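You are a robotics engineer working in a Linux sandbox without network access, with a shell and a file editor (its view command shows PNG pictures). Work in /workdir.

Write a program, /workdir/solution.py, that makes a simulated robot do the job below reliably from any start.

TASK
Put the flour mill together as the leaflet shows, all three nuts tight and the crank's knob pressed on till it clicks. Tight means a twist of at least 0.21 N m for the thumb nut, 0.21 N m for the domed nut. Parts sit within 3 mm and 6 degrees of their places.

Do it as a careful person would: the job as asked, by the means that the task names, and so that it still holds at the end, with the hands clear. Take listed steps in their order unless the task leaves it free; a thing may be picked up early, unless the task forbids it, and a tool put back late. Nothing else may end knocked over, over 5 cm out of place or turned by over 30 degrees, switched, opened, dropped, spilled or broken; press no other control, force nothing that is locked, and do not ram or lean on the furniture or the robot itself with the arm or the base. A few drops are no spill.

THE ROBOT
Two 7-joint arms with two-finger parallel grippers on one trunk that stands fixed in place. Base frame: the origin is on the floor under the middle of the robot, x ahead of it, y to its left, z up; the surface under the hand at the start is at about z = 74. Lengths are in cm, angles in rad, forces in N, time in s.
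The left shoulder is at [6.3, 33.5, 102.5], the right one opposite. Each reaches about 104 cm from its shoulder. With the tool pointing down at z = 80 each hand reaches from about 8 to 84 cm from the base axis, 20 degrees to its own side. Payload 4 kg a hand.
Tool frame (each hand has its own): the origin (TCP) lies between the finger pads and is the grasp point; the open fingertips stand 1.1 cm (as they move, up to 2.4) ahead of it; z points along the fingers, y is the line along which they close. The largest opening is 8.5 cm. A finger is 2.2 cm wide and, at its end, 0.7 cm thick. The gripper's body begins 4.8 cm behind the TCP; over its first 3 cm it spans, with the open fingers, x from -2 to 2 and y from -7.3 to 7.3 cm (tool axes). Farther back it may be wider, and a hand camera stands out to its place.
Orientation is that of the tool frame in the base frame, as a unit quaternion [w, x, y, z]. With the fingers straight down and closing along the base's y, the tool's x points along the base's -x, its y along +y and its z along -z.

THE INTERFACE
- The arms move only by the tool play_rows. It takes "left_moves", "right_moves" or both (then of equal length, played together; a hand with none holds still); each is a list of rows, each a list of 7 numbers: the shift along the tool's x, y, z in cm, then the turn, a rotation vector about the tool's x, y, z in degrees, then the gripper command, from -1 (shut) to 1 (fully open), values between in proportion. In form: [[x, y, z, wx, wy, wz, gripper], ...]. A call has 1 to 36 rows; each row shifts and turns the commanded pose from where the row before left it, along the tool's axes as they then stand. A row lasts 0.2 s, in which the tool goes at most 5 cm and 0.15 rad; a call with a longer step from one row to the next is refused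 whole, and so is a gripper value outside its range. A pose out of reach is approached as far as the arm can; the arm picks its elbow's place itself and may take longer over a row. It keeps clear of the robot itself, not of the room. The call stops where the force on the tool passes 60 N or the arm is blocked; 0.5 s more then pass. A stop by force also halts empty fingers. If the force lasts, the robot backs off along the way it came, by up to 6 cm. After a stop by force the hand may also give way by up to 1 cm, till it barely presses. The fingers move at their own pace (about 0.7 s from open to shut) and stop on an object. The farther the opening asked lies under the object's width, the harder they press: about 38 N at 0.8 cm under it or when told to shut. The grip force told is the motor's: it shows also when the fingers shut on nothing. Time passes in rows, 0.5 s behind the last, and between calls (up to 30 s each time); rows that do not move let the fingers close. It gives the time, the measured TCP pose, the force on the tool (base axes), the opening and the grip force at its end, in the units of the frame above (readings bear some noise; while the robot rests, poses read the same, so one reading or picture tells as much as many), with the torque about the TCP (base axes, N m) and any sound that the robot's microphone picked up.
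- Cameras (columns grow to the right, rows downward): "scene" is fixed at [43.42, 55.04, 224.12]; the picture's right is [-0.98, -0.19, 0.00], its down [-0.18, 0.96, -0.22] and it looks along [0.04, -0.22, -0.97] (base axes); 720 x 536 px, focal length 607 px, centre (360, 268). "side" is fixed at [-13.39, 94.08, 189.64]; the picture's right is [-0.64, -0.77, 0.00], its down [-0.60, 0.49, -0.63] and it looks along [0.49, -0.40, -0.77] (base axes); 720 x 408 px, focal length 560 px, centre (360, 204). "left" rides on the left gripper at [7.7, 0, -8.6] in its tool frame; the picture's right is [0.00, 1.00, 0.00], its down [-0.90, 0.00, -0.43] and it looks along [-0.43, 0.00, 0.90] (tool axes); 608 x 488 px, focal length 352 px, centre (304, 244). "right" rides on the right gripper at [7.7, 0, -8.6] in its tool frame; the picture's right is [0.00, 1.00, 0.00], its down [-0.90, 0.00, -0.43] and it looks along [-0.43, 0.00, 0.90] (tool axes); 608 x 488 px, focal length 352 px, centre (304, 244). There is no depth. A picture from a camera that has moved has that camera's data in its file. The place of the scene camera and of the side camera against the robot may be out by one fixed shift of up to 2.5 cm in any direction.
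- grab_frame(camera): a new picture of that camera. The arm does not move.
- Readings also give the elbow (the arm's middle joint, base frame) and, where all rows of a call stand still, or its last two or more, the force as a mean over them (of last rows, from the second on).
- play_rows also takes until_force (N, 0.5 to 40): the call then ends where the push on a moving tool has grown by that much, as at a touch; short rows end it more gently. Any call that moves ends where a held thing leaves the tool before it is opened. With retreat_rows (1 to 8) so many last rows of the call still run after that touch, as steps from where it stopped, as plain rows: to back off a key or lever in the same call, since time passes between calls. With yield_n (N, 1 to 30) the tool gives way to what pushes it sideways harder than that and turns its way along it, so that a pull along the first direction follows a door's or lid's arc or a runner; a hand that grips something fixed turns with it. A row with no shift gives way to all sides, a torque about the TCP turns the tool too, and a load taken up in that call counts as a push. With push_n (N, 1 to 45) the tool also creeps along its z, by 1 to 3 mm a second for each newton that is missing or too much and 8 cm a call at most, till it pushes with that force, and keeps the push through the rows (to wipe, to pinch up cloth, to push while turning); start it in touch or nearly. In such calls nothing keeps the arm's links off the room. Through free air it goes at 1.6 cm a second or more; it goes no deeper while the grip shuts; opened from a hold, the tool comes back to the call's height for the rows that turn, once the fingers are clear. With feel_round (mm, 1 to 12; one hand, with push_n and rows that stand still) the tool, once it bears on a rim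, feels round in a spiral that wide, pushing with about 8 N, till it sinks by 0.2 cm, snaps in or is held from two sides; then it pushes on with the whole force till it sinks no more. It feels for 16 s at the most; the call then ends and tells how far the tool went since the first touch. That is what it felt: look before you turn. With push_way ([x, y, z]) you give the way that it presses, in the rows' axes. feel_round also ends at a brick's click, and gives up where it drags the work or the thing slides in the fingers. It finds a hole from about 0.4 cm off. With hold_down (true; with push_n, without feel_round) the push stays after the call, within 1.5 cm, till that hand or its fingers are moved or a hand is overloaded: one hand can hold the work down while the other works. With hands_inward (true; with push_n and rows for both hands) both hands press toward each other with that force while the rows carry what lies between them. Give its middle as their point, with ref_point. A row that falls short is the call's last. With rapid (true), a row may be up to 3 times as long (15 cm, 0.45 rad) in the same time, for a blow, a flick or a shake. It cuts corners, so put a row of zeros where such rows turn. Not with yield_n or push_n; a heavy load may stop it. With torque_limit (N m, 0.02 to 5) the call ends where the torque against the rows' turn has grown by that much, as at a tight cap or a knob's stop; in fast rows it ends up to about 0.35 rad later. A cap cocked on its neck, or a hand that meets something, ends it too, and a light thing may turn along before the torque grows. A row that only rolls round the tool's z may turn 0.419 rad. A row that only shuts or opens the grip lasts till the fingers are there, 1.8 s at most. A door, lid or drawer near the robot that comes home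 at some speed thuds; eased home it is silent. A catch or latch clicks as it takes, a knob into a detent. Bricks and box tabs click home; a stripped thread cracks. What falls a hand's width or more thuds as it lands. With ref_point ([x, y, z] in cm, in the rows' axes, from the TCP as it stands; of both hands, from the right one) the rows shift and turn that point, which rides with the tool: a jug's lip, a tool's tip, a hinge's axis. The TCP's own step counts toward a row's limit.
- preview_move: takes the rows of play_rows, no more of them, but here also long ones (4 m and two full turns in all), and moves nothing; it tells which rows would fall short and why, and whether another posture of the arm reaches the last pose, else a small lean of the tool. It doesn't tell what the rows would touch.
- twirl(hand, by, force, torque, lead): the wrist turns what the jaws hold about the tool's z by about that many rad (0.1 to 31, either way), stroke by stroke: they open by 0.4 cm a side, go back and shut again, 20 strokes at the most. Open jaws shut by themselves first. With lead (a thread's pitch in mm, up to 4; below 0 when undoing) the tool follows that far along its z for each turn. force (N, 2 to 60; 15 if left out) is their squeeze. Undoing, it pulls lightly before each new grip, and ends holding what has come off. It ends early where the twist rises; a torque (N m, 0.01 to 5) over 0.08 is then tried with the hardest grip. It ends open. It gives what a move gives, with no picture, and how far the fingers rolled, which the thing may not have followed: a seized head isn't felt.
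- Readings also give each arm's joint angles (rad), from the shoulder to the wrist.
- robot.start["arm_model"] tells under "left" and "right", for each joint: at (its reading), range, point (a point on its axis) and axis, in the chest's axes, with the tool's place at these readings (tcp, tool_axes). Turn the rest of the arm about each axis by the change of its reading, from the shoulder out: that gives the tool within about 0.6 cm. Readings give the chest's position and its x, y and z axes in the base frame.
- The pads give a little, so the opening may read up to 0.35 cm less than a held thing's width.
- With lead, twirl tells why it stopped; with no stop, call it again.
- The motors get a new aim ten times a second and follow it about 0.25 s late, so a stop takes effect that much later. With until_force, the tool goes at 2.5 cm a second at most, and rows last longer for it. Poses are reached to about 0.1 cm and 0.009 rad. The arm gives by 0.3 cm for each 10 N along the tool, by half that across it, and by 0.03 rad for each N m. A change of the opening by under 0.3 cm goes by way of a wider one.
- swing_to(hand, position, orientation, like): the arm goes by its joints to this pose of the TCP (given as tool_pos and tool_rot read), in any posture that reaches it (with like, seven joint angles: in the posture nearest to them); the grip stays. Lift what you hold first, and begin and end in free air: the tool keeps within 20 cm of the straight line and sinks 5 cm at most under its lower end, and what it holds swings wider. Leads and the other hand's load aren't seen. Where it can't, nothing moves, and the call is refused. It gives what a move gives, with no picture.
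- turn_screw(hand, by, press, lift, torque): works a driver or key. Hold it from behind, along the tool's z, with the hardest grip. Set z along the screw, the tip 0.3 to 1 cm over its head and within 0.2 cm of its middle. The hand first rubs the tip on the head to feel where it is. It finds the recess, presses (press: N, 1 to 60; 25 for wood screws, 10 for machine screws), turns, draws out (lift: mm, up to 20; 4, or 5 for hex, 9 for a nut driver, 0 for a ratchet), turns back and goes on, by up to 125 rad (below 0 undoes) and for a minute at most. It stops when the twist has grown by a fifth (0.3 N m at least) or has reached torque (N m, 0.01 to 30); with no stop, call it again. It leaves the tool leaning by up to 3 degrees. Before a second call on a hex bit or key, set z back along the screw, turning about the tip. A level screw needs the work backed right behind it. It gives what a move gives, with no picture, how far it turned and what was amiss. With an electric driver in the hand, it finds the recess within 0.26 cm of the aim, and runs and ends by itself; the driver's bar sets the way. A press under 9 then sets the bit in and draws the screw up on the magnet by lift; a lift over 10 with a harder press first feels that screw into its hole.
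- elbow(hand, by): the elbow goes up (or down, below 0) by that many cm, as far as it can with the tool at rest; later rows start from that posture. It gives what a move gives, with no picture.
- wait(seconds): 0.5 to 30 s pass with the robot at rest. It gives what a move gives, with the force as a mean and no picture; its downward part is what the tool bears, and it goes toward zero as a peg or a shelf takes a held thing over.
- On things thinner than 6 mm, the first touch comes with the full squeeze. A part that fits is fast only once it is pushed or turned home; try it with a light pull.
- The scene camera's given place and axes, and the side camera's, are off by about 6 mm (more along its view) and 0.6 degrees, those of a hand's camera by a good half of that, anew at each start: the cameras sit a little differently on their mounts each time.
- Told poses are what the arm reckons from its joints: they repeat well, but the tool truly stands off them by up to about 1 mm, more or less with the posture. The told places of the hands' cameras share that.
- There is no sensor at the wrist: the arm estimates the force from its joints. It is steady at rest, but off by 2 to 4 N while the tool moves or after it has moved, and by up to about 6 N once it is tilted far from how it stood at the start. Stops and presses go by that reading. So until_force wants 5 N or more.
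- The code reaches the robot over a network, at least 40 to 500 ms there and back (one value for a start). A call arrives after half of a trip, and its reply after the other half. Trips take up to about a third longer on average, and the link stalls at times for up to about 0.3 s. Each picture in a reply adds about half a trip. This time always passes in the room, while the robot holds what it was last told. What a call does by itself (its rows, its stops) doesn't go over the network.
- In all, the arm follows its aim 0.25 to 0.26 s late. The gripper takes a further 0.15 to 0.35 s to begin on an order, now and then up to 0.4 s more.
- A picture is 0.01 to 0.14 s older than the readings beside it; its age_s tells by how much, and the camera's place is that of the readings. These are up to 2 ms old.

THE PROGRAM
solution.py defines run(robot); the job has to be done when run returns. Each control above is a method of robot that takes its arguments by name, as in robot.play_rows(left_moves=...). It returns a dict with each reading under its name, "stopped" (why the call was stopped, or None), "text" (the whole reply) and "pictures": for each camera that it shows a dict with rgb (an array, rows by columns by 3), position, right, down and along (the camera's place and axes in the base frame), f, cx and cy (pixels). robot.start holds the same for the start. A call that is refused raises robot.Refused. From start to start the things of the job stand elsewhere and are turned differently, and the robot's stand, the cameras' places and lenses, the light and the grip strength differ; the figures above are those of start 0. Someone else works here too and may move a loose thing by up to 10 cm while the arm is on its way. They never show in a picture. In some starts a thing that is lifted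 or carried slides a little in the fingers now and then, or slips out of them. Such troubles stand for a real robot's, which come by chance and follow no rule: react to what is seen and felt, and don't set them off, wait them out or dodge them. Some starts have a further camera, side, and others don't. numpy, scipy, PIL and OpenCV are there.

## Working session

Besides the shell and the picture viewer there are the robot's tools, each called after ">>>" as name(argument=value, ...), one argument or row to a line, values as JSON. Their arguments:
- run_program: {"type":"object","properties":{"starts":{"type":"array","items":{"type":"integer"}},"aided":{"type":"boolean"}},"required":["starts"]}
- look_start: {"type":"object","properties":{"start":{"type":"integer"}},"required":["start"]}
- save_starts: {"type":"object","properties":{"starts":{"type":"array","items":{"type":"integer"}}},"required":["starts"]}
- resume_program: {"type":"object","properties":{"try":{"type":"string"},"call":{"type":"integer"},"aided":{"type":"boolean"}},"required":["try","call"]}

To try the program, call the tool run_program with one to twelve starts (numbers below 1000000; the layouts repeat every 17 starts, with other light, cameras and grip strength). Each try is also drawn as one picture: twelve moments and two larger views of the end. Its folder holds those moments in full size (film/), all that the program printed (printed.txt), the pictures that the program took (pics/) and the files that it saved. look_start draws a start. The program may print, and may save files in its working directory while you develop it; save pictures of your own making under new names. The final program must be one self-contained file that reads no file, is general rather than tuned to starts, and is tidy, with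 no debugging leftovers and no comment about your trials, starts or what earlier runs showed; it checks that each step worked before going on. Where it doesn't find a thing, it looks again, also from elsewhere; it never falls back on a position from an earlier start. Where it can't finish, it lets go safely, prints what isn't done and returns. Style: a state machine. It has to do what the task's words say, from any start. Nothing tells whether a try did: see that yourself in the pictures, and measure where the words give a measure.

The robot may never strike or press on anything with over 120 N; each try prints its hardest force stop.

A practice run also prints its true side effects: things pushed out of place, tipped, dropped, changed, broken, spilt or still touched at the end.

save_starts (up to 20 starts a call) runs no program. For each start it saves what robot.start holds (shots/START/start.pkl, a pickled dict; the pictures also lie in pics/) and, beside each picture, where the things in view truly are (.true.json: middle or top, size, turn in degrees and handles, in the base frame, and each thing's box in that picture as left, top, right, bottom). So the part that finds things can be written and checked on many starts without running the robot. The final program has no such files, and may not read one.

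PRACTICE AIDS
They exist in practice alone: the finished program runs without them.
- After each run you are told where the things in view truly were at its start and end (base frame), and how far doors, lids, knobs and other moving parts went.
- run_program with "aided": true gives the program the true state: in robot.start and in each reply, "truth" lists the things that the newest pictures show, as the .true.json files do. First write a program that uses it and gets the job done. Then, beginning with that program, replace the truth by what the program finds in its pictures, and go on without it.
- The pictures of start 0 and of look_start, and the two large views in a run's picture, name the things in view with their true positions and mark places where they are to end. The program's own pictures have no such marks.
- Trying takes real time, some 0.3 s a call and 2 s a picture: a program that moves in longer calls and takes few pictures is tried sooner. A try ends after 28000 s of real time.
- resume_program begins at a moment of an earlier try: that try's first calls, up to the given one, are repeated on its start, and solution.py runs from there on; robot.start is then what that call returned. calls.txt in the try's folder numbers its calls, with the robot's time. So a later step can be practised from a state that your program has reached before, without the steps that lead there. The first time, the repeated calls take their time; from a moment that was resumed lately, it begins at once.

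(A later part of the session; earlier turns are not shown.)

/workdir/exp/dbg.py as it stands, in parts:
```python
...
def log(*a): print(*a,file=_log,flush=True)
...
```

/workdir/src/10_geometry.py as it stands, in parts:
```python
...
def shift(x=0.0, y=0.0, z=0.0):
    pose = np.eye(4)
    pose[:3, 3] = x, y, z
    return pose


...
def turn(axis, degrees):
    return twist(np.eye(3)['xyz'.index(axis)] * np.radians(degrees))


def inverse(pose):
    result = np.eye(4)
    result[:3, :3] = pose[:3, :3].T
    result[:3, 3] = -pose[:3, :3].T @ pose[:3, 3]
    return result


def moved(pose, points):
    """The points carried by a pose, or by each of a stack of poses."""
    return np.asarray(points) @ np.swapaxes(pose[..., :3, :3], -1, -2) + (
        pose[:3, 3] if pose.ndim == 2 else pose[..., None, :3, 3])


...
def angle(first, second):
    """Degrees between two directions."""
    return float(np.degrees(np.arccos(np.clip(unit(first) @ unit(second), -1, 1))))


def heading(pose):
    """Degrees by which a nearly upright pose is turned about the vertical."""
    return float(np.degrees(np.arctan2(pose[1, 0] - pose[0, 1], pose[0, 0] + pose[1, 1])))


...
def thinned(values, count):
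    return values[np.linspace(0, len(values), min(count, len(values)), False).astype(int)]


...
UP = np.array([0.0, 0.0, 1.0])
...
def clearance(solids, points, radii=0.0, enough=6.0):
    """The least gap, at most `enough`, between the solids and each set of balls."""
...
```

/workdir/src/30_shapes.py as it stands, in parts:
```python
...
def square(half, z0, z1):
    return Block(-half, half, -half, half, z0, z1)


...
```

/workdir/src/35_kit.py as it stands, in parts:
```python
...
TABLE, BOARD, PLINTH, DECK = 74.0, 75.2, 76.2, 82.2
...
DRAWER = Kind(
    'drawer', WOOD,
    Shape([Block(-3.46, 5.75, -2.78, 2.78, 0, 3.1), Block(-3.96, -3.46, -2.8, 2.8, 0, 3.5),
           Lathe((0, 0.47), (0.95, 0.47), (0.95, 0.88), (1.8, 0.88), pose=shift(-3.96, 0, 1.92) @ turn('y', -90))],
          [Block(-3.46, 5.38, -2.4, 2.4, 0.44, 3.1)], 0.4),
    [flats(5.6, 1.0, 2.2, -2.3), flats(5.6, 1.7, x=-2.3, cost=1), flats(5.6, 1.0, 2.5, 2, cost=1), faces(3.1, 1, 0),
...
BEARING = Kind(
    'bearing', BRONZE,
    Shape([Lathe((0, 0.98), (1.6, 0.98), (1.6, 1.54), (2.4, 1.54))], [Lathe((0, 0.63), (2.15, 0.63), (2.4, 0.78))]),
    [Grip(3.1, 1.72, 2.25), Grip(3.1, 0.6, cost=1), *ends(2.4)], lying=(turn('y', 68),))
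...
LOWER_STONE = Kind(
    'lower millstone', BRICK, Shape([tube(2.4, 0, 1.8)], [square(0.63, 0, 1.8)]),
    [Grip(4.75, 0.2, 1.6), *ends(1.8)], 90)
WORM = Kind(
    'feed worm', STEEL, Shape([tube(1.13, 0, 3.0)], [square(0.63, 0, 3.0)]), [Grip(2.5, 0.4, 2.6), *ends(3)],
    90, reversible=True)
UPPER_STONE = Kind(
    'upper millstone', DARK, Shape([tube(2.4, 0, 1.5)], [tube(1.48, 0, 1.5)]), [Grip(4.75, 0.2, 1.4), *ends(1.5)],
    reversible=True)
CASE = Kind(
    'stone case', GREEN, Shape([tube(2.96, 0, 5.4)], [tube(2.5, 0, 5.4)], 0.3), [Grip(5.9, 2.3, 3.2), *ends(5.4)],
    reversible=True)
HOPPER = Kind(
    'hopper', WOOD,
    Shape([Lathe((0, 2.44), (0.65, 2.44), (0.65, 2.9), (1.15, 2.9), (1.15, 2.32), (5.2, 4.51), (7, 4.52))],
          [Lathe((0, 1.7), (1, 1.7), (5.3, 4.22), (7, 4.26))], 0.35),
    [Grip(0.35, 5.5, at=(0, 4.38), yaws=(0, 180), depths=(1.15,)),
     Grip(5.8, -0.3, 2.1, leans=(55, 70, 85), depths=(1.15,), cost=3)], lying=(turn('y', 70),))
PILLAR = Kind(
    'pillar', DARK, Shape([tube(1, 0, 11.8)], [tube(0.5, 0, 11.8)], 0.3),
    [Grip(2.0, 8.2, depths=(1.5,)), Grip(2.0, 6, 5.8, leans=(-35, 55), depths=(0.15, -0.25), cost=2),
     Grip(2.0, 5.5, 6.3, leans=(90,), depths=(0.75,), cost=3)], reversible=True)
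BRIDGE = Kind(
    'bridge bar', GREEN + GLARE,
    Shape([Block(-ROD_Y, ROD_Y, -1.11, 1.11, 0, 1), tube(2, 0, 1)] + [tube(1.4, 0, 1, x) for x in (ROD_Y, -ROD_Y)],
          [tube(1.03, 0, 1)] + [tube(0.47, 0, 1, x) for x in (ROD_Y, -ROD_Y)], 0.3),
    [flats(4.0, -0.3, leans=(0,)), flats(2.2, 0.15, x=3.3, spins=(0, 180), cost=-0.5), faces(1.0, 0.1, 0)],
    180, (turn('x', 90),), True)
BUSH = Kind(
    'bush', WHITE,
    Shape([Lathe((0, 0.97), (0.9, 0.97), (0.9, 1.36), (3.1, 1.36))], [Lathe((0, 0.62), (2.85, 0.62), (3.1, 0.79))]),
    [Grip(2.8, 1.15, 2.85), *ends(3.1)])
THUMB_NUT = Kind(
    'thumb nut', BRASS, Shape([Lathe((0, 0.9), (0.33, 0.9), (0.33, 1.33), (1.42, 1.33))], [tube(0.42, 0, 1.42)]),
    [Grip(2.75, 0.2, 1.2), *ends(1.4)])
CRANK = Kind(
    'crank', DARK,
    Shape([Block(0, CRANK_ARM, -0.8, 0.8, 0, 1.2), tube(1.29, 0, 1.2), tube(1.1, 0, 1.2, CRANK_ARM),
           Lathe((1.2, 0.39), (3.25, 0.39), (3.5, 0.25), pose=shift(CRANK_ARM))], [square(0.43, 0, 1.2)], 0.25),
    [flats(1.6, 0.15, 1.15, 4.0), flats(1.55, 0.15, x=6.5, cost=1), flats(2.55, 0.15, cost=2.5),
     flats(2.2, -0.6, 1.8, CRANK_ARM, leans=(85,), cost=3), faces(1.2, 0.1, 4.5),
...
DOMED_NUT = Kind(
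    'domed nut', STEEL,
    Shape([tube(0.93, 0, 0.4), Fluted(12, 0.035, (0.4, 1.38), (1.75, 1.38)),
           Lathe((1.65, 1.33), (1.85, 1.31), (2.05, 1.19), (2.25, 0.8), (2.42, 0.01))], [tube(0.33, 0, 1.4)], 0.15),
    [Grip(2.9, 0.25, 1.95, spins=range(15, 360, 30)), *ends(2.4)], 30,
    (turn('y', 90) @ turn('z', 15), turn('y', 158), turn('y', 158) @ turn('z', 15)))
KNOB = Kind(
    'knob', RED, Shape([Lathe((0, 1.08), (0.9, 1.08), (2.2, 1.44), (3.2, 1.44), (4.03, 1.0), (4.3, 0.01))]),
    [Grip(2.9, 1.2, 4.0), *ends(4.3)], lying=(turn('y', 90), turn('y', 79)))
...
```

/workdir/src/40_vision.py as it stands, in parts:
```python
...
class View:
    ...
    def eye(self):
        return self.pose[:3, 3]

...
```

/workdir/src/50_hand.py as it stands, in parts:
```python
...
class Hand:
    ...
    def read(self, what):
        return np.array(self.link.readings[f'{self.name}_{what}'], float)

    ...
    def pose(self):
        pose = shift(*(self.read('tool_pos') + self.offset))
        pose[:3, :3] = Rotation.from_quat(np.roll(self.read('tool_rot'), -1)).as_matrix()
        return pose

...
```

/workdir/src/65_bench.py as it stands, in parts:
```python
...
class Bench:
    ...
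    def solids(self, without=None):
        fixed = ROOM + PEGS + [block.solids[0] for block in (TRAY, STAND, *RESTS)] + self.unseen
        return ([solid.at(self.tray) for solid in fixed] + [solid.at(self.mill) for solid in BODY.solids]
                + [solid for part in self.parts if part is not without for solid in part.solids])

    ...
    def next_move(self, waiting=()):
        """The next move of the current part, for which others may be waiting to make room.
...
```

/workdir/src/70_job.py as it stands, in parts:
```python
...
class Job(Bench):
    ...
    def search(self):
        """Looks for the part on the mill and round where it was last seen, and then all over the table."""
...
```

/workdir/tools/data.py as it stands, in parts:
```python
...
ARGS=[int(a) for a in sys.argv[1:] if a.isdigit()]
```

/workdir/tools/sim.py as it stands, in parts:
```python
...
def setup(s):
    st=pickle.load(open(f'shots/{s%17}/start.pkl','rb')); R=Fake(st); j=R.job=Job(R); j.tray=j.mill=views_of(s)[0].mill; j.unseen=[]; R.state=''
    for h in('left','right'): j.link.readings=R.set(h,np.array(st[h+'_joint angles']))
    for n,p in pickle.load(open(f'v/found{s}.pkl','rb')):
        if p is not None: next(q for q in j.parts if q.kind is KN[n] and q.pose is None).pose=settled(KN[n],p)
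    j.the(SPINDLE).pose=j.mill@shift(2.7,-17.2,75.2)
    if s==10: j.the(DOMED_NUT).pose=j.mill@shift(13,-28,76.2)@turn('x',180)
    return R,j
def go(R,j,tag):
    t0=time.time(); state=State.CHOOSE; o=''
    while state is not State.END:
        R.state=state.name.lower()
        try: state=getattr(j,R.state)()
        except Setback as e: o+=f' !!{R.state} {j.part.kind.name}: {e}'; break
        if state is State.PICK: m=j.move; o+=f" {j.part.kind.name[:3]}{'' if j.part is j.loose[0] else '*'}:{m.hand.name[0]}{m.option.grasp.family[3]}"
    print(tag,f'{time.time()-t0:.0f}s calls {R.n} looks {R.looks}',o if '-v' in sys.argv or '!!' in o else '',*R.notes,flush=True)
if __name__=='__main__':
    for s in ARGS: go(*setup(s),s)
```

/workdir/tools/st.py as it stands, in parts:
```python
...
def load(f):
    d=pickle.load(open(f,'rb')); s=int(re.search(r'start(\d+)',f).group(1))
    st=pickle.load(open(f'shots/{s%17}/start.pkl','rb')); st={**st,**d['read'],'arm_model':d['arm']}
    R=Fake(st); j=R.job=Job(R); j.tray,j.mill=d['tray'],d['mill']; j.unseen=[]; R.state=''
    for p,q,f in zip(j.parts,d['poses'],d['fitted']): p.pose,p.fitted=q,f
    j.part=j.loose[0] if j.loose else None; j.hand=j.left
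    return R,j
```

```bash
cd /workdir && export OMP_NUM_THREADS=1 OPENBLAS_NUM_THREADS=1 && cat src/30_shapes.py | sed -n 1,139p && cat > tools/mc.py <<'E'
"""Monte Carlo of dropped parts: saves dead ends to v/dead.pkl. python tools/mc.py N | python tools/mc.py (retest)"""
from sim import *
KS=[BEARING,LOWER_STONE,WORM,UPPER_STONE,CASE,HOPPER,PILLAR,BUSH,THUMB_NUT,THUMB_NUT,DOMED_NUT,KNOB,CRANK,BRIDGE,DRAWER]
LS=(0,1,2,3,4,5,7,8,9,10,11,13,14,15)
def stage(s,name):
    R,j=setup(s); p=next(q for q in j.parts if q.kind.name==name); i=j.parts.index(p)
    for q in j.parts[:i]: j.part=q; q.pose=j.home; q.fitted=True
    j.part=p; j.hand=j.left
    return R,j,p
def test(s,name,P):
    R,j,p=stage(s,name); p.pose=j.mill@P
    for k in range(3):
        j.part=p
        if j.next_move().hand: return k
        p.missed_at.append(p.pose)
        if j.part is not p: j.part.missed_at.append(j.part.pose)
    return 9
def desc(s,name,P):
    k=next(k for k in KS if k.name==name); return f'{s} {name} {moved(P,k.shape.centre).round(1)} tilt {angle(P[:3,2],UP):.0f} ax {np.degrees(np.arctan2(P[1,2],P[0,2])):.0f} yaw {heading(P):.0f}'
if __name__=='__main__':
  if ARGS:
    rng=np.random.default_rng(1); D=[]; off_=n=0
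    for it in range(ARGS[0]):
        s=LS[rng.integers(len(LS))]; kind=KS[rng.integers(len(KS))]; R,j,p=stage(s,kind.name)
        c=moved(inverse(j.mill),p.centre)[:2]*min(1,rng.uniform(0,1.4))
        u=rng.uniform(); att=np.eye(4) if u<.45 and kind is not PILLAR else turn('x',180) if u<.6 and kind not in(PILLAR,CRANK,DOMED_NUT,KNOB) else kind.lying[rng.integers(len(kind.lying))]
        S=[q for q in j.solids(p) if q.pose[2,3]+np.abs(q.pose[2,:3])@q.half>TABLE+.3]
        A=turn('z',rng.uniform(0,360))@att@shift(*-kind.shape.centre); pts=moved(A,thinned(kind.shape.points,300))
        def at(c,lev): return shift(*c,lev-pts[:,2].min())@A
        def level(c): return BOARD if -21.5<c[0]<7.4 and abs(c[1])<43.9 else TABLE
        def free(c,lev): return clearance([q for q in S if q.pose[2,3]+np.abs(q.pose[2,:3])@q.half>lev+.3],moved(j.mill@shift(*c,lev-pts[:,2].min()),pts))>.05
        a=rng.uniform(0,2*np.pi); d=np.array([np.cos(a),np.sin(a)]); L=abs(rng.normal(0,4)) if rng.uniform()<.5 else rng.uniform(5,25)
        for _ in range(80):
            if free(c,level(c)): break
            c=c+.5*d
        while L>0:
            e=c+.2*d; L-=.2
            if level(e)<level(c):
                for _ in range(30):
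                    if free(e,TABLE): break
                    e=e+.2*d
            if level(e)>level(c) or not free(e,level(e)):
                e=c-d*rng.uniform(0,1)**2*2; c=e if free(e,level(c)) and level(e)==level(c) else c; break
            c=e
        if c[0]<-23.8: off_+=1; continue
        if not free(c,level(c)): continue
        P=at(c,level(c)); n+=1
        if c[0]<5 and clearance([q for q in S if q.pose[2,3]>BOARD],moved(j.mill@P,kind.shape.points),enough=9)>5: continue
        r=test(s,kind.name,P)
        if r: D.append((s,kind.name,P)); print(it,r,desc(*D[-1]),flush=True); pickle.dump(D,open('v/dead.pkl','wb'))
    print(n,'samples',off_,'off table')
  else:
    for i,x in enumerate(pickle.load(open('v/dead.pkl','rb'))):
        t0=time.time(); r=test(*x); print(i,r,f'{time.time()-t0:.0f}s',desc(*x) if r>2 else '',end='\n' if r>2 else '| ',flush=True)
E
timeout 570 python tools/mc.py 500
```

```text
# ---------------------------------------------------------------- shapes and their outlines

def spaced(length, step):
    """Shares along an edge that keep off its ends."""
    count = max(2, int(round(length / step)))
    return (np.arange(count)[:, None] + 0.5) / count


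class Block:
    """A box-shaped piece of a shape."""

    def __init__(self, *bounds):
        self.solids = [box(*bounds)]
        self.low, self.high = np.sort(np.reshape(bounds, (3, 2)), axis=1).T.astype(float)

    def depth(self, points):
        return np.minimum(points - self.low, self.high - points).min(-1)

    def edges(self, step):
        for corner in itertools.product(*zip(self.low, self.high)):
            for axis, length in enumerate(self.high - corner):
                if length > 0:
                    points = corner + spaced(length, step) * length * np.eye(3)[axis]
                    yield points, np.tile(np.eye(3)[axis], (len(points), 1))

    def horizons(self, eye, step):
        return []


class Lathe:
    """A round piece of a shape, given as (height, radius) pairs from the bottom up."""

    def __init__(self, *profile, pose=np.eye(4)):
        self.heights, self.radii = np.array(profile, float).T
        self.pose, self.back = pose, inverse(pose)
        self.walls = [(*low, *high) for low, high in zip(profile, profile[1:]) if high[0] > low[0]]
        self.solids = []
        for z0, r0, z1, r1 in self.walls:
            cuts = np.linspace((z0, r0), (z1, r1), 2 + int(abs(r1 - r0) / 0.7))
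            self.solids += [post(max(a[1], b[1]), a[0], b[0]).at(pose) for a, b in zip(cuts, cuts[1:])]

    def depth(self, points):
        x, y, z = np.moveaxis(moved(self.back, points), -1, 0)
        return np.minimum(np.interp(z, self.heights, self.radii) - np.hypot(x, y),
                          np.minimum(z - self.heights[0], self.heights[-1] - z))

    def edges(self, step):
        for height, radius in zip(self.heights, self.radii):
            angles = 2 * np.pi * spaced(max(2 * np.pi * radius, 16 * step), step)[:, 0]
            cos, sin = np.cos(angles), np.sin(angles)
            yield (moved(self.pose, np.c_[radius * cos, radius * sin, height + 0 * cos]),
                   np.c_[-sin, cos, 0 * cos] @ self.pose[:3, :3].T)

    def horizons(self, eye, step):
        """The lines along which the walls curve out of sight."""
        x, y, z = moved(self.back, eye)
        for z0, r0, z1, r1 in self.walls:
            cosine = (r0 + (z - z0) * (r1 - r0) / (z1 - z0)) / (np.hypot(x, y) + 1e-9)
            if abs(cosine) < 1 and np.hypot(z1 - z0, r1 - r0) > 0.3:
                for side in np.arctan2(y, x) + np.arccos(cosine) * np.array([-1, 1]):
                    out = np.array([np.cos(side), np.sin(side), 0])
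                    low, high = moved(self.pose, [r0 * out + z0 * UP, r1 * out + z1 * UP])
                    seen = np.linalg.norm(np.cross(high - low, unit(eye - low)))
                    points = low + spaced(seen, step) * (high - low)
                    yield points, np.tile(unit(high - low), (len(points), 1))


class Fluted(Lathe):
    """A round piece whose radius ripples `count` times, by the share `ripple` either way."""

    def __init__(self, count, ripple, *profile):
        super().__init__(*profile)
        self.count, self.ripple = count, ripple

    def swell(self, points):
        wave = np.cos(self.count * np.arctan2(points[..., 1], points[..., 0]))
        return 1 + self.ripple * wave[..., None] * [1, 1, 0]

    def depth(self, points):
        return super().depth(points / self.swell(points))

    def edges(self, step):
        for points, tangents in super().edges(step):
            here, ahead = (each * self.swell(each) for each in (points, points + 0.01 * tangents))
            yield here, unit(ahead - here)


def tube(radius, z0, z1, x=0.0):
    return Lathe((z0, radius), (z1, radius), pose=shift(x))


def square(half, z0, z1):
    return Block(-half, half, -half, half, z0, z1)


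class Shape:
    """Pieces less holes; tells which edges show from a given eye point."""

    def __init__(self, pieces, holes=(), step=0.2):
        self.pieces, self.holes, self.step = pieces, holes, step
        self.solids = [solid for piece in pieces for solid in piece.solids]
        edges = [edge for piece in [*pieces, *holes] for edge in piece.edges(step)]
        points, tangents = (np.vstack(each) for each in zip(*edges))
        first = unit(np.cross(tangents, [0.31, 0.53, 0.79]))
        second = np.cross(tangents, first)
        filled = np.mean([self.inside(points + 0.05 * (np.cos(a) * first + np.sin(a) * second))
                          for a in np.arange(24) * np.pi / 12], 0)
        keep = (filled > 0.05) & (filled < 0.95)
        self.points, self.tangents = points[keep], tangents[keep]
        self.sharp = np.abs(filled[keep] - 0.5) > 0.15
        self.low, self.high = self.points.min(0), self.points.max(0)
        self.centre, self.size = (self.low + self.high) / 2, float(np.linalg.norm(self.high - self.low))
        self.march = np.r_[0.12, np.arange(0.3, min(self.size, 14), 0.27)]

    @cached_property
    def core(self):
        """Points scattered through the material."""
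        points = np.random.default_rng(0).uniform(self.low, self.high, (4000, 3))
        return points[self.inside(points, 0.08)][:150]

    def inside(self, points, margin=0.0):
        result = np.any([piece.depth(points) > margin for piece in self.pieces], 0)
        for hole in self.holes:
            result &= hole.depth(points) < -margin
        return result

    def outline(self, eye):
        """Points and tangents of the edges that the eye sees."""
        edges = [(self.points, self.tangents)]
        edges += [edge for piece in self.pieces for edge in piece.horizons(eye, self.step)]
        points, tangents = (np.vstack(each) for each in zip(*edges))
        rays = unit(eye - points)
        shown = ~self.inside(points - 0.2 * rays, 0.005)
        shown[:len(self.sharp)] |= self.sharp
        shown &= ~self.inside(points + self.march[:, None, None] * rays, 0.01).any(0)
        shown &= np.abs((rays * tangents).sum(1)) < 0.97
        return points[shown], tangents[shown]
5 9 11 bridge bar [18.1  6.3 74.5] tilt 180 ax 75 yaw 0
24 9 5 thumb nut [ 9.4 14.6 75.3] tilt 90 ax 159 yaw 159
49 1 1 crank [-8.  10.8 76.5] tilt 90 ax -32 yaw 58
54 1 5 domed nut [  8.9 -19.7  75.4] tilt 90 ax -127 yaw -112
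102 1 2 pillar [  5.3 -14.4  76.2] tilt 90 ax 26 yaw 26
219 9 9 pillar [ 20.6 -39.5  75. ] tilt 90 ax 85 yaw 85
```

```bash
cd /workdir && sed -n 95,221p src/40_vision.py
```

```text
        offsets = steps[best] + np.clip(0.25 * (after - before) / (2 * here - before - after + 1e-6), -0.3, 0.3)
        grain = sample(self.grain, (pixels + offsets[:, None] * normals)[None])[0]
        return offsets, np.maximum((grain * doubled(normals)).sum(1), 0) ** 2 * (peak > 0)


def doubled(normals):
    return np.c_[normals[:, 0] ** 2 - normals[:, 1] ** 2, 2 * normals[:, 0] * normals[:, 1]]


def adjust(sightings, poses_of, spreads, reaches, start=None):
    """Finds the parameters that lay outlines on the edges in pictures.

    A sighting is (view, shape, solids in the way); poses_of(parameters) gives a pose for each.
    Returns the parameters and the share of the outlines that is borne out, in their weaker direction.
    """
    spreads = np.array(spreads, float)
    scaled = np.zeros(len(spreads)) if start is None else start / spreads

    def measure(reach):
        found = []
        for (view, shape, solids), pose in zip(sightings, poses_of(scaled * spreads)):
            points, pixels, normals = view.trace(shape, pose, solids)
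            offsets, trust = view.edges_near(pixels, normals, reach) if len(points) else np.zeros((2, 0))
            found.append((points, pixels + offsets[:, None] * normals, normals, trust, offsets))
        return found

    def misses(values, found):
        return np.concatenate([((view.project(moved(pose, points)) - edges) * normals).sum(1)
                               for (view, _, _), pose, (points, edges, normals, _, _)
                               in zip(sightings, poses_of(values * spreads), found)])

    for reach in reaches:
        found = measure(reach)
        trust = np.concatenate([each[3] for each in found])
        miss = misses(scaled, found)
        slopes = np.array([misses(scaled + step, found) - miss for step in 1e-3 * np.eye(len(scaled))]) / 1e-3
        change = np.zeros(len(scaled))
        for tolerance in np.array([0.7, 0.45, 0.3, 0.3]) * reach:
            weighted = slopes * 0.5 * trust / (1 + ((miss + change @ slopes) / tolerance) ** 2) ** 2
            change = -np.linalg.solve(weighted @ slopes.T + np.eye(len(scaled)), weighted @ miss + scaled)
        scaled = scaled + change
    shares, counts = [], []
    for _, _, normals, trust, offsets in measure(2):
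        borne = np.sqrt(trust) * np.exp(-0.5 * (offsets / 1.3) ** 2)
        ratio = np.linalg.solve(normals.T @ normals + 0.5 * np.eye(2), normals.T @ (borne[:, None] * normals))
        shares.append(np.sort(np.linalg.eigvals(ratio).real) @ [0.85, 0.15])
        counts.append(len(normals))
    return scaled * spreads, float(np.dot(shares, counts) / max(sum(counts), 20))


def nudged(pose, pivot, values):
    """The pose shifted along and turned about the axes of the pivot."""
    axes, origin = pivot[:3, :3], pivot[:3, 3]
    return shift(*origin + axes @ values[:3]) @ twist(axes @ np.radians(values[3:])) @ shift(*-origin) @ pose


def fit(views, shape, pose, spreads, solids=(), reaches=(6, 4, 2.5, 2), pivot=None):
    """Refines the pose of a shape; returns it with the share of its outline that was seen."""
    pivot = shift(*moved(pose, shape.centre)) if pivot is None else pivot
    values, support = adjust([(view, shape, solids) for view in views],
                             lambda values: [nudged(pose, pivot, values)] * len(views), spreads, reaches)
    return nudged(pose, pivot, values), support


def fit_square(views, shape, pose, spreads, solids, pivot=None):
    """Like fit, for a round part with a square that may stand at any turn."""
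    trials = [fit(views, shape, pose @ turn('z', yaw), spreads, solids, (4, 3, 2), pivot)
              for yaw in (0, 18, -18, 36, -36)]
    return trials[np.argmax([support - 0.025 * bool(rank) for rank, (_, support) in enumerate(trials)])]


def sweep(view, shape, pose, limits, steps, solids=(), pivot=None):
    """The pose that suits the view best on a grid of nudges."""
    pivot = shift(*moved(pose, shape.centre)) if pivot is None else pivot
    points, _, normals = (thinned(each, 150) for each in view.trace(shape, pose, solids))
    if not len(points):
        return pose
    ranges = [np.arange(-(limit // step), limit // step + 1) * step for limit, step in zip(limits, np.repeat(steps, 3))]
    shifts = np.array(list(itertools.product(*ranges[:3])))
    grain, found = cv2.GaussianBlur(grain_of(view.image, 2.0), (0, 0), 1.5), []
    for turns in itertools.product(*ranges[3:]):
        places = moved(nudged(pose, pivot, [0, 0, 0, *turns]), points) + (shifts @ pivot[:3, :3].T)[:, None]
        match = (sample(grain, view.project(places), cv2.BORDER_CONSTANT) * doubled(normals)).sum(2)
        scores = np.maximum(match, 0).mean(1)
        found.append((scores.max(), *shifts[scores.argmax()], *turns))
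    return nudged(pose, pivot, max(found)[1:])


def refit(view, shape, pose, spreads, limits, solids=(), pivot=None):
    """Refines a pose that is most likely right to within `spreads`, but may have changed by up to `limits`."""
    near = fit([view], shape, pose, spreads, solids, (5, 3, 2), pivot)
    guess = sweep(view, shape, pose, limits, (0.1, min(4.0, 15 / shape.size)), solids, pivot)
    wider = np.where(limits, np.maximum(spreads, [0.2, 0.2, 0.2, 3, 3, 3]), spreads)
    far = fit([view], shape, guess, wider, solids, (5, 3, 2, 2), pivot)
    return far if far[1] > near[1] + 0.06 else near


def fit_held(view, kind, pose, pads, solids, is_known):
    """Refines the pose of a part between the pads, where it may have slid, or turned about their axis.

    The more of a change a fit takes, the better it has to be borne out.
    """
    shape, closing = kind.shape, view.tool[:3, 1]
    across = unit(np.cross(closing, pose[:3, 2] + 0.001 * view.tool[:3, 2]))
    pivot = shift(*pads)
    pivot[:3, :3] = np.c_[across, closing, np.cross(across, closing)]
    spin, flutes = {0: 0.01, 30: 4, 90: 2}.get(kind.period, 0.7), 15 * (kind is DOMED_NUT)
    step, doubt = min(5.0, 24 / shape.size), 0.05 if shape.size > 6.5 else 0.12

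    def tried(guess, slide, tilt, handicap):
        found, support = fit([view], shape, guess, (slide, 0.06, slide, 0.3, tilt, spin), solids, (4, 3, 2, 2), pivot)
        return support - handicap, found, support

    def swept(start, limits, steps):
        return sweep(view, shape, start, limits, steps, solids, pivot)

    trials = [tried(pose, 0.07, 0.6, 0),
              tried(swept(pose, (0.41, 0.11, 0.11, 0, 0, flutes), (0.05, 5)), 0.07, 0.6, 0.03),
              tried(swept(pose, (0.31, 0, 0.11, 0, 6, flutes), (0.1, step / 2)), 0.08, 2.5, doubt)]
    trials += [tried(swept(pose @ shift(z=-drop), (0.21, 0, 0.51, 0, 2, 0), (0.1, 1)), 0.2, 1, doubt + 0.02)
               for drop in np.arange(1, shape.high[2] / 3)]
    trials += [tried(swept(nudged(pose, pivot, [0, 0, 0, 0, tilt, 0]), (1.3, 0, 1.3, 0, 6, flutes / 1.5), (0.1, step)),
                     0.2, 3, doubt + 0.07) for tilt in range(-48, 49, 12)]
    if is_known:
        support = fit([view], shape, pose, np.ones(6), solids, ())[1]
        trials.append((support + 0.04, pose, support))
    return max(trials, key=lambda trial: trial[0])[1:]
```

```bash
cd /workdir && cat tools/lg.sh; W=190 tools/lg.sh 017 926 "CARRY stone case" 42
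```

```text
#!/bin/bash
# lg.sh RUN START PATTERN AFTER [nth]  : log excerpt
awk -v p="$3" -v a="$4" -v k="${5:-1}" '$0~p{c++; if(c==k){n=a+1}} n>0{print; n--}' /workdir/runs/$(printf %03d $1)_start$2/log.txt | sed -E "s/\{'until_force': ([0-9]+)(.0)?\}/u\1/; s/ +/ /g; s/\[ /[/g; s/ \]/]/g; s/play_/p/; s/-0\. /0 /g; s/0\. /0 /g; s/inspect_load/load/; s/\{.head pan[^}]*\}//" | cut -c1-${W:-170}awk: fatal: cannot open file `/workdir/runs/015_start926/log.txt' for reading: No such file or directory
```

```bash
cd /workdir && W=190 tools/lg.sh 17 926 "CARRY stone case" 36; echo ....; W=190 tools/lg.sh 17 926 "CARRY hopper" 34; ls runs/017_start926 | grep -v "^[sv][0-9]"
```

```text
CARRY stone case cpu 95 
 #310 814s r swing [-3.63 2.53 106.61] F [-2 2 -3] w 5.88 part [-3.21 3.18 102.54] 
 look v61 call 311
 fit load CASE sup 0.76 c [-3.24 3.18 105.28] d [0 0 0.] rot [0 0 0.] yaw -20.2 tilt 0.3
 fit track BODY sup 0.09 c [-1.13 0 85.99] d [-0.03 0 -0.] rot [0 0 0.] yaw -0.1 tilt 0.0
 fit track BODY sup 0.23 c [-1.3 0.03 85.99] d [0 -0.01 0.] rot [0 0 0.2] yaw -1.8 tilt 0.0
 #312 818s r p4 [-0.4 -0.65 106.59] F [-2 3 -2] w 5.88 part [0.02 0.01 102.52] 
 #313 819s r p4 u8 [-0.35 -0.7 105.03] F [-1 1 1] w 5.88 part [0.07 -0.05 100.96] 
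 #314 821s r p2 [-0.42 -0.69 104.55] F [0 0 0] w 5.88 part [0.04 -0.05 100.48] 
 lead_in [0.04 -0.05 -0.]
INSERT stone case cpu 97 
 #315 826s r p21 u7 [-0.44 -0.61 100.47] F [-2 2 -1] w 5.88 part [0.01 0.03 96.4] 
 #316 832s r p21 u7 [-0.34 -0.6 96.4] F [-1 2 0] w 5.88 part [0.11 0.04 92.33] 
 #317 837s r p21 u7 [-0.3 -0.52 92.39] F [-2 2 1] w 5.88 part [0.16 0.13 88.32] 
 #318 842s r p21 u7 [-0.37 -0.44 88.99] F [-1 1 -3] w 5.88 part [0.05 0.21 84.92] TOUCH 
 #319 846s r p16 u7 [-0.26 -0.41 86.21] F [-1 2 3] w 5.88 part [0.18 0.25 82.14] 
 look v62 call 320
 fit load CASE sup 0.78 c [0.21 0.22 84.8] d [0 0 0.] rot [0 0 0.] yaw -20.1 tilt 0.3
RELEASE stone case cpu 98 
 #321 850s r p1 [-0.25 -0.44 85.95] F [0 1 0] w 6.8 
 #322 858s r p36 u12 [-0.17 -0.45 103.57] F [-2 1 -2] w 6.8 
 #323 861s r p6 u12 [-0.2 -0.39 106.62] F [0 1 -3] w 6.8 
CHECK stone case cpu 98 
 look v63 call 324
 fit track BODY sup 0.82 c [-1.13 0.1 85.99] d [-0.02 0.1 0.] rot [0 0 0.1] yaw -0.1 tilt 0.0
 fit track BODY sup 0.82 c [-1.11 0.12 85.99] d [-0.01 0.02 -0.] rot [0 0 -0.2] yaw 0.1 tilt 0.0
 fit measure CASE sup 0.17 c [0.03 0.1 84.9] d [0.03 0.1 0.] rot [0 0 -0.] yaw -20.1 tilt 0.0
 fit measure CASE sup 0.15 c [-0.17 -0.24 84.9] d [0.03 -0.04 -0.] rot [0 0 0.] yaw -20.1 tilt 0.0
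 likeness 0.17
!! SETBACK check stone case it is not in its place
RECOVER stone case cpu 98 
SEARCH stone case cpu 98 
 #325 865s r swing [16.16 -27.1 109.87] F [0 2 0] w 6.8 
 #326 867s r swing [14.36 -53.96 112.1] F [0 2 0] w 6.8 
 #327 870s r swing [0.89 -69.03 111.39] F [2 1 0] w 6.8 
 #328 872s r swing [-13.23 -70.44 111.98] F [1 -1 0] w 6.8 
 #329 880s l swing [-0.05 7.46 109.35] F [2 0 -2] w 6.44 
....
CARRY hopper cpu 101 
 #346 919s l swing [2.29 29.81 101.83] F [2 0 -1] w 0.4 part [0.56 25.68 93.61] 
 #347 921s l swing [-0.99 6.96 110.76] F [1 0 0] w 0.4 part [-4.67 4.6 102.48] 
 look v70 call 348
 fit load HOPPER sup 0.55 c [-4.6 4.74 105.24] d [-0.01 0.07 -0.74] rot [0.4 1.3 0.] yaw -55.1 tilt 1.4
 lead_in [0.04 -0.05 -0.]
CARRY hopper cpu 103 
 #349 924s l swing [-1. 7.11 111.44] F [1 0 -1] w 0.4 part [-4.64 4.7 102.45] 
 look v71 call 350
 fit load HOPPER sup 0.55 c [-4.71 4.67 105.98] d [0 0 0.] rot [0 0 0.] yaw -55.0 tilt 0.1
 fit track BODY sup 0.81 c [-1.07 0.04 85.99] d [0.03 0.04 -0.] rot [0 0 0.1] yaw 0.1 tilt 0.0
 fit track BODY sup 0.81 c [-1.07 0.04 85.99] d [0.03 0.05 -0.] rot [0 0 -0.3] yaw 0.1 tilt 0.0
 #351 929s l p5 [3.91 2.51 111.5] F [0 0 -1] w 0.4 part [0.26 0.11 102.51] 
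 #352 931s l p4 u8 [3.94 2.5 110.02] F [1 0 -3] w 0.4 part [0.29 0.1 101.03] 
 #353 933s l p2 [3.94 2.44 109.5] F [2 0 -2] w 0.4 part [0.29 0.01 100.51] 
 lead_in [0.24 0.05 -0.]
INSERT hopper cpu 104 
 #354 938s l p20 u7 [3.94 2.45 105.53] F [1 0 -1] w 0.4 part [0.29 0.02 96.54] 
 #355 943s l p20 u7 [3.9 2.43 101.54] F [1 0 -2] w 0.4 part [0.24 0.01 92.56] 
 #356 948s l p20 u7 [3.87 2.52 97.49] F [1 -1 -1] w 0.4 part [0.22 0.09 88.5] 
 #357 951s l p10 u7 [3.96 2.51 96.06] F [2 -2 0] w 0.36 part [0.32 0.08 87.07] TOUCH 
 look v72 call 358
 fit load HOPPER sup 0.78 c [0.21 0.3 91.14] d [-0.08 0.23 0.52] rot [0.5 1.4 0.] yaw -55.0 tilt 1.5
 fit track BODY sup 0.74 c [-1.06 -0.05 85.99] d [0.05 -0.05 0.] rot [0 0 -0.] yaw 0.0 tilt 0.0
 fit track BODY sup 0.76 c [-1.03 -0.04 85.99] d [-0.03 -0.05 0.] rot [0 0 0.2] yaw -0.2 tilt 0.0
 wiggle at 0.78 reach 0.25
 #359 955s l p2 [3.86 2.58 96.43] F [1 0 -3] w 0.36 part [0.09 0.47 87.97] 
 #360 956s l p1 u10 [3.89 2.39 96.46] F [-1 0 -3] w 0.36 part [0.22 0.09 88.01] 
 #361 964s l p34 u10 [3.91 2.45 95.6] F [0 -1 -2] w 0.28 part [0.23 0.14 87.16] 
 #362 966s l p3 u7 [4.01 2.42 95.47] F [0 0 4] w 0.28 part [0.35 0.1 87.02] 
 look v73 call 363
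 fit load HOPPER sup 0.77 c [0.27 0.24 90.51] d [-0.08 0.12 0.06] rot [0 0.5 -0.] yaw -55.0 tilt 0.4
RELEASE hopper cpu 107 
 #364 970s l p1 [4.01 2.43 95.4] F [0 -1 -1] w 1.2 
 #365 977s l p33 u12 [3.96 2.27 111.52] F [0 1 -1] w 1.2 
calls.txt
film
film.png
fits.pkl
full.txt
log.txt
pics
printed.txt
solution.py
```

```bash
cd /workdir && awk '/^# 3(09|1[0-9]|2[0-3]) /{p=1; printf "\n%s %s", $1,$2; next} /^# /{p=0} p&&/^right_(tool|joint)/{printf " %s",$0}' runs/017_start926/full.txt | sed 's/right_//g' | cut -c1-220; echo; grep -E "^ *(31[0-9])\b" runs/017_start926/calls.txt | cut -c1-260 | head; cat > tools/drift.py <<'E'
import re,sys,glob,numpy as np
np.set_printoptions(suppress=True,precision=2)
O={}
for n in sys.argv[1:]:
  for r in sorted(glob.glob(f'/workdir/runs/{int(n):03d}_*')):
    L=open(r+'/log.txt').read().split('\n')
    for i,l in enumerate(L):
        if l.startswith('RELEASE'):
            k=l.split(' cpu')[0][8:]
            m=next(x for x in L[i::-1] if 'inspect_load' in x); c=np.array(re.search(r' c \[(.*?)\]',m)[1].split(),float)
            O.setdefault(k,[]).append(c[:2])
for k in('lower millstone','feed worm','upper millstone','stone case','hopper','bridge bar','bush'):
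    a=np.array(O[k]); print(k,a.mean(0),np.sort(np.linalg.norm(a,axis=1))[::-1][:12])
E
python tools/drift.py 14 15 17
```

```text
# 310 tool_pos: [44.67, 34.96, 106.72] tool_rot: [-0.265, 0.73, 0.375, 0.505] joint angles: [1.503, 0.682, 0.642, 1.621, 0.387, -0.311, -0.75]
# 312 tool_pos: [47.93, 31.76, 106.66] tool_rot: [-0.266, 0.73, 0.376, 0.505] joint angles: [1.386, 0.648, 0.581, 1.667, 0.468, -0.375, -0.749]
# 313 tool_pos: [47.98, 31.71, 105.1] tool_rot: [-0.265, 0.73, 0.375, 0.505] joint angles: [1.395, 0.677, 0.599, 1.684, 0.433, -0.415, -0.733]
# 314 tool_pos: [47.91, 31.72, 104.62] tool_rot: [-0.262, 0.729, 0.377, 0.508] joint angles: [1.407, 0.689, 0.614, 1.691, 0.412, -0.429, -0.719]
# 315 tool_pos: [47.89, 31.8, 100.54] tool_rot: [-0.263, 0.729, 0.378, 0.507] joint angles: [1.415, 0.77, 0.634, 1.724, 0.333, -0.525, -0.684]
# 316 tool_pos: [47.99, 31.81, 96.47] tool_rot: [-0.263, 0.729, 0.377, 0.508] joint angles: [1.421, 0.857, 0.646, 1.744, 0.265, -0.613, -0.667]
# 317 tool_pos: [48.03, 31.89, 92.46] tool_rot: [-0.263, 0.728, 0.377, 0.508] joint angles: [1.422, 0.946, 0.649, 1.749, 0.206, -0.691, -0.66]
# 318 tool_pos: [47.96, 31.97, 89.06] tool_rot: [-0.265, 0.73, 0.377, 0.505] joint angles: [1.414, 1.018, 0.637, 1.744, 0.162, -0.744, -0.653]
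# 319 tool_pos: [48.07, 32.0, 86.28] tool_rot: [-0.265, 0.729, 0.376, 0.507] joint angles: [1.407, 1.082, 0.627, 1.733, 0.115, -0.792, -0.637]
# 321 tool_pos: [48.05, 31.98, 86.07] tool_rot: [-0.263, 0.73, 0.379, 0.505] joint angles: [1.407, 1.082, 0.625, 1.73, 0.12, -0.784, -0.635]
# 322 tool_pos: [48.13, 31.97, 103.69] tool_rot: [-0.262, 0.73, 0.379, 0.504] joint angles: [1.382, 0.702, 0.581, 1.684, 0.396, -0.431, -0.691]
# 323 tool_pos: [48.1, 32.03, 106.74] tool_rot: [-0.262, 0.73, 0.378, 0.505] joint angles: [1.358, 0.642, 0.538, 1.651, 0.447, -0.351, -0.702]

310 819.4 s play_rows
311 820.9 s play_rows
312 826.1 s play_rows
313 831.5 s play_rows
314 836.7 s play_rows
315 842.0 s play_rows
316 846.4 s play_rows
317 846.9 s grab_frame
318 850.2 s play_rows
319 858.4 s play_rows
lower millstone [-0.02  0.01] [0.22 0.22 0.21 0.19 0.16 0.15 0.14 0.13 0.13 0.13 0.13 0.12]
feed worm [-0.04 -0.01] [0.25 0.22 0.2  0.19 0.18 0.18 0.17 0.17 0.16 0.16 0.15 0.15]
upper millstone [-0.07  0.02] [0.27 0.25 0.22 0.22 0.22 0.21 0.21 0.21 0.21 0.2  0.19 0.19]
stone case [ 0.01 -0.  ] [0.3  0.28 0.28 0.27 0.24 0.19 0.16 0.15 0.15 0.15 0.13 0.13]
hopper [ 0.04 -0.04] [0.36 0.33 0.33 0.32 0.29 0.28 0.27 0.27 0.25 0.25 0.23 0.22]
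bridge bar [ 0.03 -0.01] [0.12 0.1  0.09 0.08 0.08 0.07 0.07 0.06 0.06 0.05 0.05 0.05]
bush [ 0.02 -0.02] [0.15 0.14 0.11 0.1  0.1  0.09 0.08 0.07 0.07 0.07 0.06 0.06]
```

```bash
cd /workdir && ls runs/017_start926/film | head -20; cat > /tmp/t3.py <<'E'
import glob,pickle,numpy as np
np.set_printoptions(suppress=True,precision=2)
for r in sorted(glob.glob('runs/01[0124]_*')):
    T={}
    F=sorted(glob.glob(r+'/v*.pkl'))
    for f in F[-8:]:
        for t in pickle.load(open(f,'rb')).get('truth') or []: T[t['name']+('L' if 'pillar' in t['name'] else '')]=t
    g=lambda n: next((np.array(v['centre'][:2]) for k,v in T.items() if n in k),np.full(2,np.nan))
    b=g('bearing')
    print(r[5:],*[f"{n[:5]} {g(n)-b}" for n in('lower','upper','case','hopper','bridge','bush')])
E
python /tmp/t3.py | sed 's/  */ /g'
```

```text
00_0s.png
01_54s.png
02_107s.png
03_189s.png
04_302s.png
05_467s.png
06_726s.png
07_952s.png
08_1179s.png
09_1378s.png
10_1854s.png
11_2265s.png
010_start1 lower [0.1 0. ] upper [-5.8 36.5] case [-15.8 41.6] hoppe [-13.8 18. ] bridg [-16.6 -28. ] bush [ -1.9 -42.7]
010_start12 lower [ 5.6 72.9] upper [-2.8 73. ] case [-3.1 82.6] hoppe [-10.7 54.6] bridg [-13.6 8.5] bush [-3.2 21.8]
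010_start16 lower [-18.6 81.7] upper [-9.9 86. ] case [-20.5 68.9] hoppe [-1.7 4.7] bridg [-23.3 11.9] bush [-12. 9.1]
010_start3 lower [ 0. -0.1] upper [-8.2 46.6] case [-13.7 29. ] hoppe [-13.7 18. ] bridg [-16.5 -28. ] bush [ -1.8 -19.7]
010_start5 lower [0. 0.] upper [-5.5 41.3] case [-13.8 29. ] hoppe [-13.8 18. ] bridg [-16.6 -28. ] bush [ -4. -35.5]
011_start1 lower [ 1.1 45.2] upper [-5.8 36.6] case [-15.8 41.7] hoppe [-13.8 18.1] bridg [-16.6 -27.9] bush [ -1.9 -42.6]
011_start11 lower [-2.4 46.3] upper [-5.8 36.4] case [-14.4 45.8] hoppe [-13.8 17.9] bridg [ 0.1 -0.1] bush [ 0.1 -0.2]
011_start14 lower [ 3.2 45.2] upper [-5.8 36.4] case [-13.8 28.9] hoppe [-13.8 17.9] bridg [0. 0.] bush [ 0. -0.1]
011_start3 lower [0. 0.] upper [0. 0.] case [-0.1 0. ] hoppe [-0.1 -0.1] bridg [0. 0.1] bush [0. 0.1]
011_start4 lower [-0.1 0.1] upper [-0.2 0. ] case [-0.1 0. ] hoppe [0. 0.1] bridg [0. 0.] bush [0. 0.1]
011_start5 lower [-13.6 45.6] upper [-5.5 41.2] case [-13.8 28.9] hoppe [-13.8 17.9] bridg [0.1 0. ] bush [ 0.1 -0.1]
012_start1 lower [0. 0.] upper [0.1 0.1] case [0.1 0. ] hoppe [0.2 0. ] bridg [0. 0.] bush [0. 0.]
012_start17 lower [-3.1 18.5] upper [ 7.7 16.7] case [-9.9 3. ] hoppe [-9.9 -8. ] bridg [-12.7 -54. ] bush [ 9.3 -67.5]
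012_start19 lower [-0.1 0. ] upper [-0.1 -0.1] case [-0.1 -0.1] hoppe [-0.1 -0.1] bridg [-0.1 -0.1] bush [-0.1 -0.1]
012_start24 lower [0. 0.] upper [0. 0.] case [0.1 0. ] hoppe [0. 0.] bridg [0.1 0. ] bush [ 0.1 -0.1]
012_start25 lower [0. 0.] upper [0.1 0. ] case [0.1 0. ] hoppe [0.1 0. ] bridg [ 0. -0.1] bush [ 0. -0.1]
012_start26 lower [ 0.1 -0.1] upper [ 0.1 -0.1] case [0.1 0. ] hoppe [0.2 0.1] bridg [0. 0.] bush [ 0. -0.1]
012_start27 lower [0. 0.] upper [0. 0.] case [ 0. -0.1] hoppe [ 0. -0.1] bridg [0.1 0. ] bush [ 0.1 -0.1]
012_start29 lower [0. 0.] upper [ 0. -0.1] case [0. 0.] hoppe [ 0. -0.1] bridg [0. 0.] bush [ 0. -0.1]
012_start3 lower [ 0. -0.1] upper [ 0. -0.2] case [ 0.1 -0.1] hoppe [ 0. -0.1] bridg [0.1 0. ] bush [0.1 0. ]
012_start30 lower [0. 0.] upper [0.1 0. ] case [ 0.1 -0.1] hoppe [ 0.1 -0.1] bridg [0. 0.] bush [0. 0.]
012_start32 lower [-14. 81.6] upper [-16.4 73.1] case [-25.5 81.8] hoppe [-24.4 54.6] bridg [-27.2 8.6] bush [ 2. 18.9]
012_start33 lower [-0.1 0. ] upper [ 0. -0.1] case [-0.1 -0.1] hoppe [-0.2 -0.1] bridg [0. 0.] bush [ 0. -0.1]
014_start34 lower [ 0. -0.1] upper [-0.1 -0.1] case [ 0. -0.1] hoppe [ 0. -0.1] bridg [ 0. -0.1] bush [ 0. -0.2]
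014_start35 lower [0.1 0.1] upper [0.1 0.1] case [0.1 0.1] hoppe [0.1 0. ] bridg [0. 0.] bush [ 0. -0.1]
014_start37 lower [ 0. -0.1] upper [-0.1 -0.1] case [-0.1 -0.1] hoppe [-0.2 -0.1] bridg [0. 0.] bush [ 0.1 -0.1]
014_start38 lower [0. 0.] upper [-0.1 -0.1] case [ 0. -0.1] hoppe [-0.1 -0.1] bridg [0. 0.] bush [ 0. -0.1]
014_start39 lower [0. 0.] upper [0. 0.] case [0.1 0. ] hoppe [ 0. -0.1] bridg [0. 0.] bush [ 0. -0.1]
014_start40 lower [ 0. -0.1] upper [ 0. -0.1] case [ 0. -0.2] hoppe [ 0.1 -0.2] bridg [ 0. -0.1] bush [ 0. -0.1]
014_start44 lower [0. 0.] upper [ 0. -0.1] case [-0.1 -0.1] hoppe [-0.2 -0.1] bridg [ 0. -0.1] bush [ 0. -0.1]
014_start45 lower [0. 0.] upper [-0.1 -0.1] case [ 0. -0.1] hoppe [-0.1 -0.2] bridg [-0.1 -0.1] bush [ 0. -0.2]
014_start47 lower [ 0.1 -0.1] upper [ 0.1 -0.2] case [ 0.1 -0.2] hoppe [ 0.1 -0.3] bridg [ 0.1 -0.1] bush [ 0.1 -0.2]
014_start48 lower [ 0. -0.1] upper [ 0.1 -0.1] case [ 0. -0.1] hoppe [0.1 0. ] bridg [ 0. -0.1] bush [ 0. -0.2]
```

```bash
cd /workdir && cat > /tmp/t3.py <<'E'
import glob,pickle,re,numpy as np
np.set_printoptions(suppress=True,precision=2)
E={}
for r in sorted(glob.glob('runs/01[24]_*')):
    L=open(r+'/log.txt').read().split('\n'); o=''
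    for name in('stone case','hopper'):
        I=[i for i,l in enumerate(L) if l.startswith('CHECK '+name)]
        if not I: continue
        i=I[-1]; n=int(re.search(r'look v(\d+)',L[i+1])[1])
        F=[(float(m[1]),np.array(m[2].split(),float)[:2]) for l in L[i:i+8] if (m:=re.search(r'fit measure \w+ sup (\S+) c \[(.*?)\]',l))]
        s,c=F[1] if F[1][0]>F[0][0]+.06 else F[0]
        m=next(x for x in L[i::-1] if 'inspect_load' in x); h=np.array(re.search(r' c \[(.*?)\]',m)[1].split(),float)[:2]
        T={t['name']:np.array(t['centre'][:2]) for t in pickle.load(open(f'{r}/v{n:03d}.pkl','rb'))['truth']}
        ref=np.mean([v for k,v in T.items() if any(x in k for x in('bearing','lower'))],0)
        t=next(v for k,v in T.items() if name in k)-ref
        o+=f' | {name[-6:]} true {t} check {c} {s} held {h}'; E.setdefault(name,[]).append([t,c-t,h-t])
    print(r[-7:],o)
for k,v in E.items(): print(k,np.sqrt(np.nanmean(np.square(v),0)))
E
python /tmp/t3.py 2>/dev/null| sed 's/  */ /g'
```

```text
_start1 | e case true [0.15 0. ] check [0.2 0.04] 0.94 held [0.13 0.04] | hopper true [0.15 0. ] check [ 0.23 -0.02] 0.95 held [ 0.41 -0.01]
start17 
start19 | e case true [-0.15 -0.05] check [-0.16 -0.1 ] 0.86 held [-0.24 -0.09] | hopper true [-0.05 -0.05] check [-0.11 -0.14] 0.93 held [-0.12 0.04]
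start24 | e case true [0.05 0. ] check [-0.04 -0.02] 0.85 held [-0.01 0.04] | hopper true [-0.05 0. ] check [-0.06 -0.02] 0.9 held [-0. -0.01]
start25 | e case true [0. 0.1] check [0.03 0.12] 0.93 held [0.07 0.15] | hopper true [0.15 0.05] check [0.12 0.01] 0.87 held [0.18 0.14]
start26 | e case true [0. 0.] check [0.1 0.04] 0.88 held [ 0.11 -0.01] | hopper true [0.1 0.1] check [0.2 0.12] 0.92 held [0.11 0.13]
start27 | e case true [0. 0.1] check [-0.07 0.07] 0.89 held [0.02 0.09] | hopper true [ 0.1 -0.1] check [ 0. -0.07] 0.93 held [ 0.09 -0.06]
start29 | e case true [0.1 0.05] check [0.05 0.03] 0.87 held [0.07 0.07] | hopper true [ 0.1 -0.05] check [ 0.07 -0.05] 0.94 held [ 0.2 -0.01]
_start3 | e case true [ 0.1 -0.1] check [ 0.1 -0.07] 0.93 held [ 0.19 -0.08] | hopper true [ 0. -0.1] check [ 0. -0.06] 0.93 held [-0.1 -0.05]
start30 | e case true [0.1 0.1] check [0.11 0. ] 0.84 held [0.03 0.01] | hopper true [ 0.1 -0.1] check [ 0.22 -0.19] 0.92 held [ 0.03 -0.18]
start32 
start33 | e case true [-0.05 -0.05] check [-0.1 -0.08] 0.9 held [ 0.1 -0.15] | hopper true [-0.15 -0.15] check [-0.16 -0.1 ] 0.92 held [-0.2 -0.18]
start34 | e case true [0. 0.] check [-0.01 -0.02] 0.88 held [ 0.05 -0.04] | hopper true [0. 0.] check [0.01 0. ] 0.91 held [0.02 0.03]
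start35 | e case true [0.1 0.1] check [0.07 0.21] 0.89 held [0.15 0.24] | hopper true [0.1 0.1] check [0.13 0.17] 0.92 held [0.23 0.17]
start37 | e case true [-0.15 -0.1 ] check [-0.17 0.01] 0.88 held [-0.09 0.02] | hopper true [-0.2 -0.05] check [-0.32 -0.04] 0.89 held [-0.27 0.01]
start38 | e case true [-0.05 -0.1 ] check [-0.07 -0.03] 0.87 held [-0. -0.03] | hopper true [0.05 0. ] check [-0.06 0.02] 0.88 held [-0.04 -0.01]
start39 | e case true [0. 0.] check [0.01 0.03] 0.89 held [0.03 0.02] | hopper true [-0.1 -0.1] check [-0.02 -0.07] 0.9 held [-0.18 -0.03]
start40 | e case true [0.1 0. ] check [ 0.12 -0.04] 0.87 held [ 0.1 -0.08] | hopper true [ 0.2 -0.15] check [ 0.12 -0.13] 0.93 held [ 0.24 -0.22]
start44 | e case true [0. 0.] check [-0.09 -0.03] 0.91 held [0.15 0.02] | hopper true [ 0. -0.2] check [-0.09 -0.17] 0.86 held [ 0.05 -0.17]
start45 | e case true [ 0. -0.1] check [ 0.02 -0.02] 0.92 held [ 0.01 -0.02] | hopper true [-0.1 -0.3] check [-0.05 -0.14] 0.94 held [-0.1 -0.11]
start47 | e case true [0.1 0. ] check [ 0.07 -0.09] 0.87 held [ 0.14 -0.04] | hopper true [ 0.1 -0.2] check [ 0.06 -0.25] 0.89 held [ 0.2 -0.25]
start48 | e case true [0.05 0. ] check [-0.02 0.1 ] 0.92 held [ 0.04 -0.02] | hopper true [0.15 0.1 ] check [0.07 0.09] 0.86 held [0.19 0.06]
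stone case [[0.08 0.07]
 [0.05 0.06]
 [0.07 0.06]]
hopper [[0.11 0.12]
 [0.07 0.05]
 [0.09 0.07]]
```

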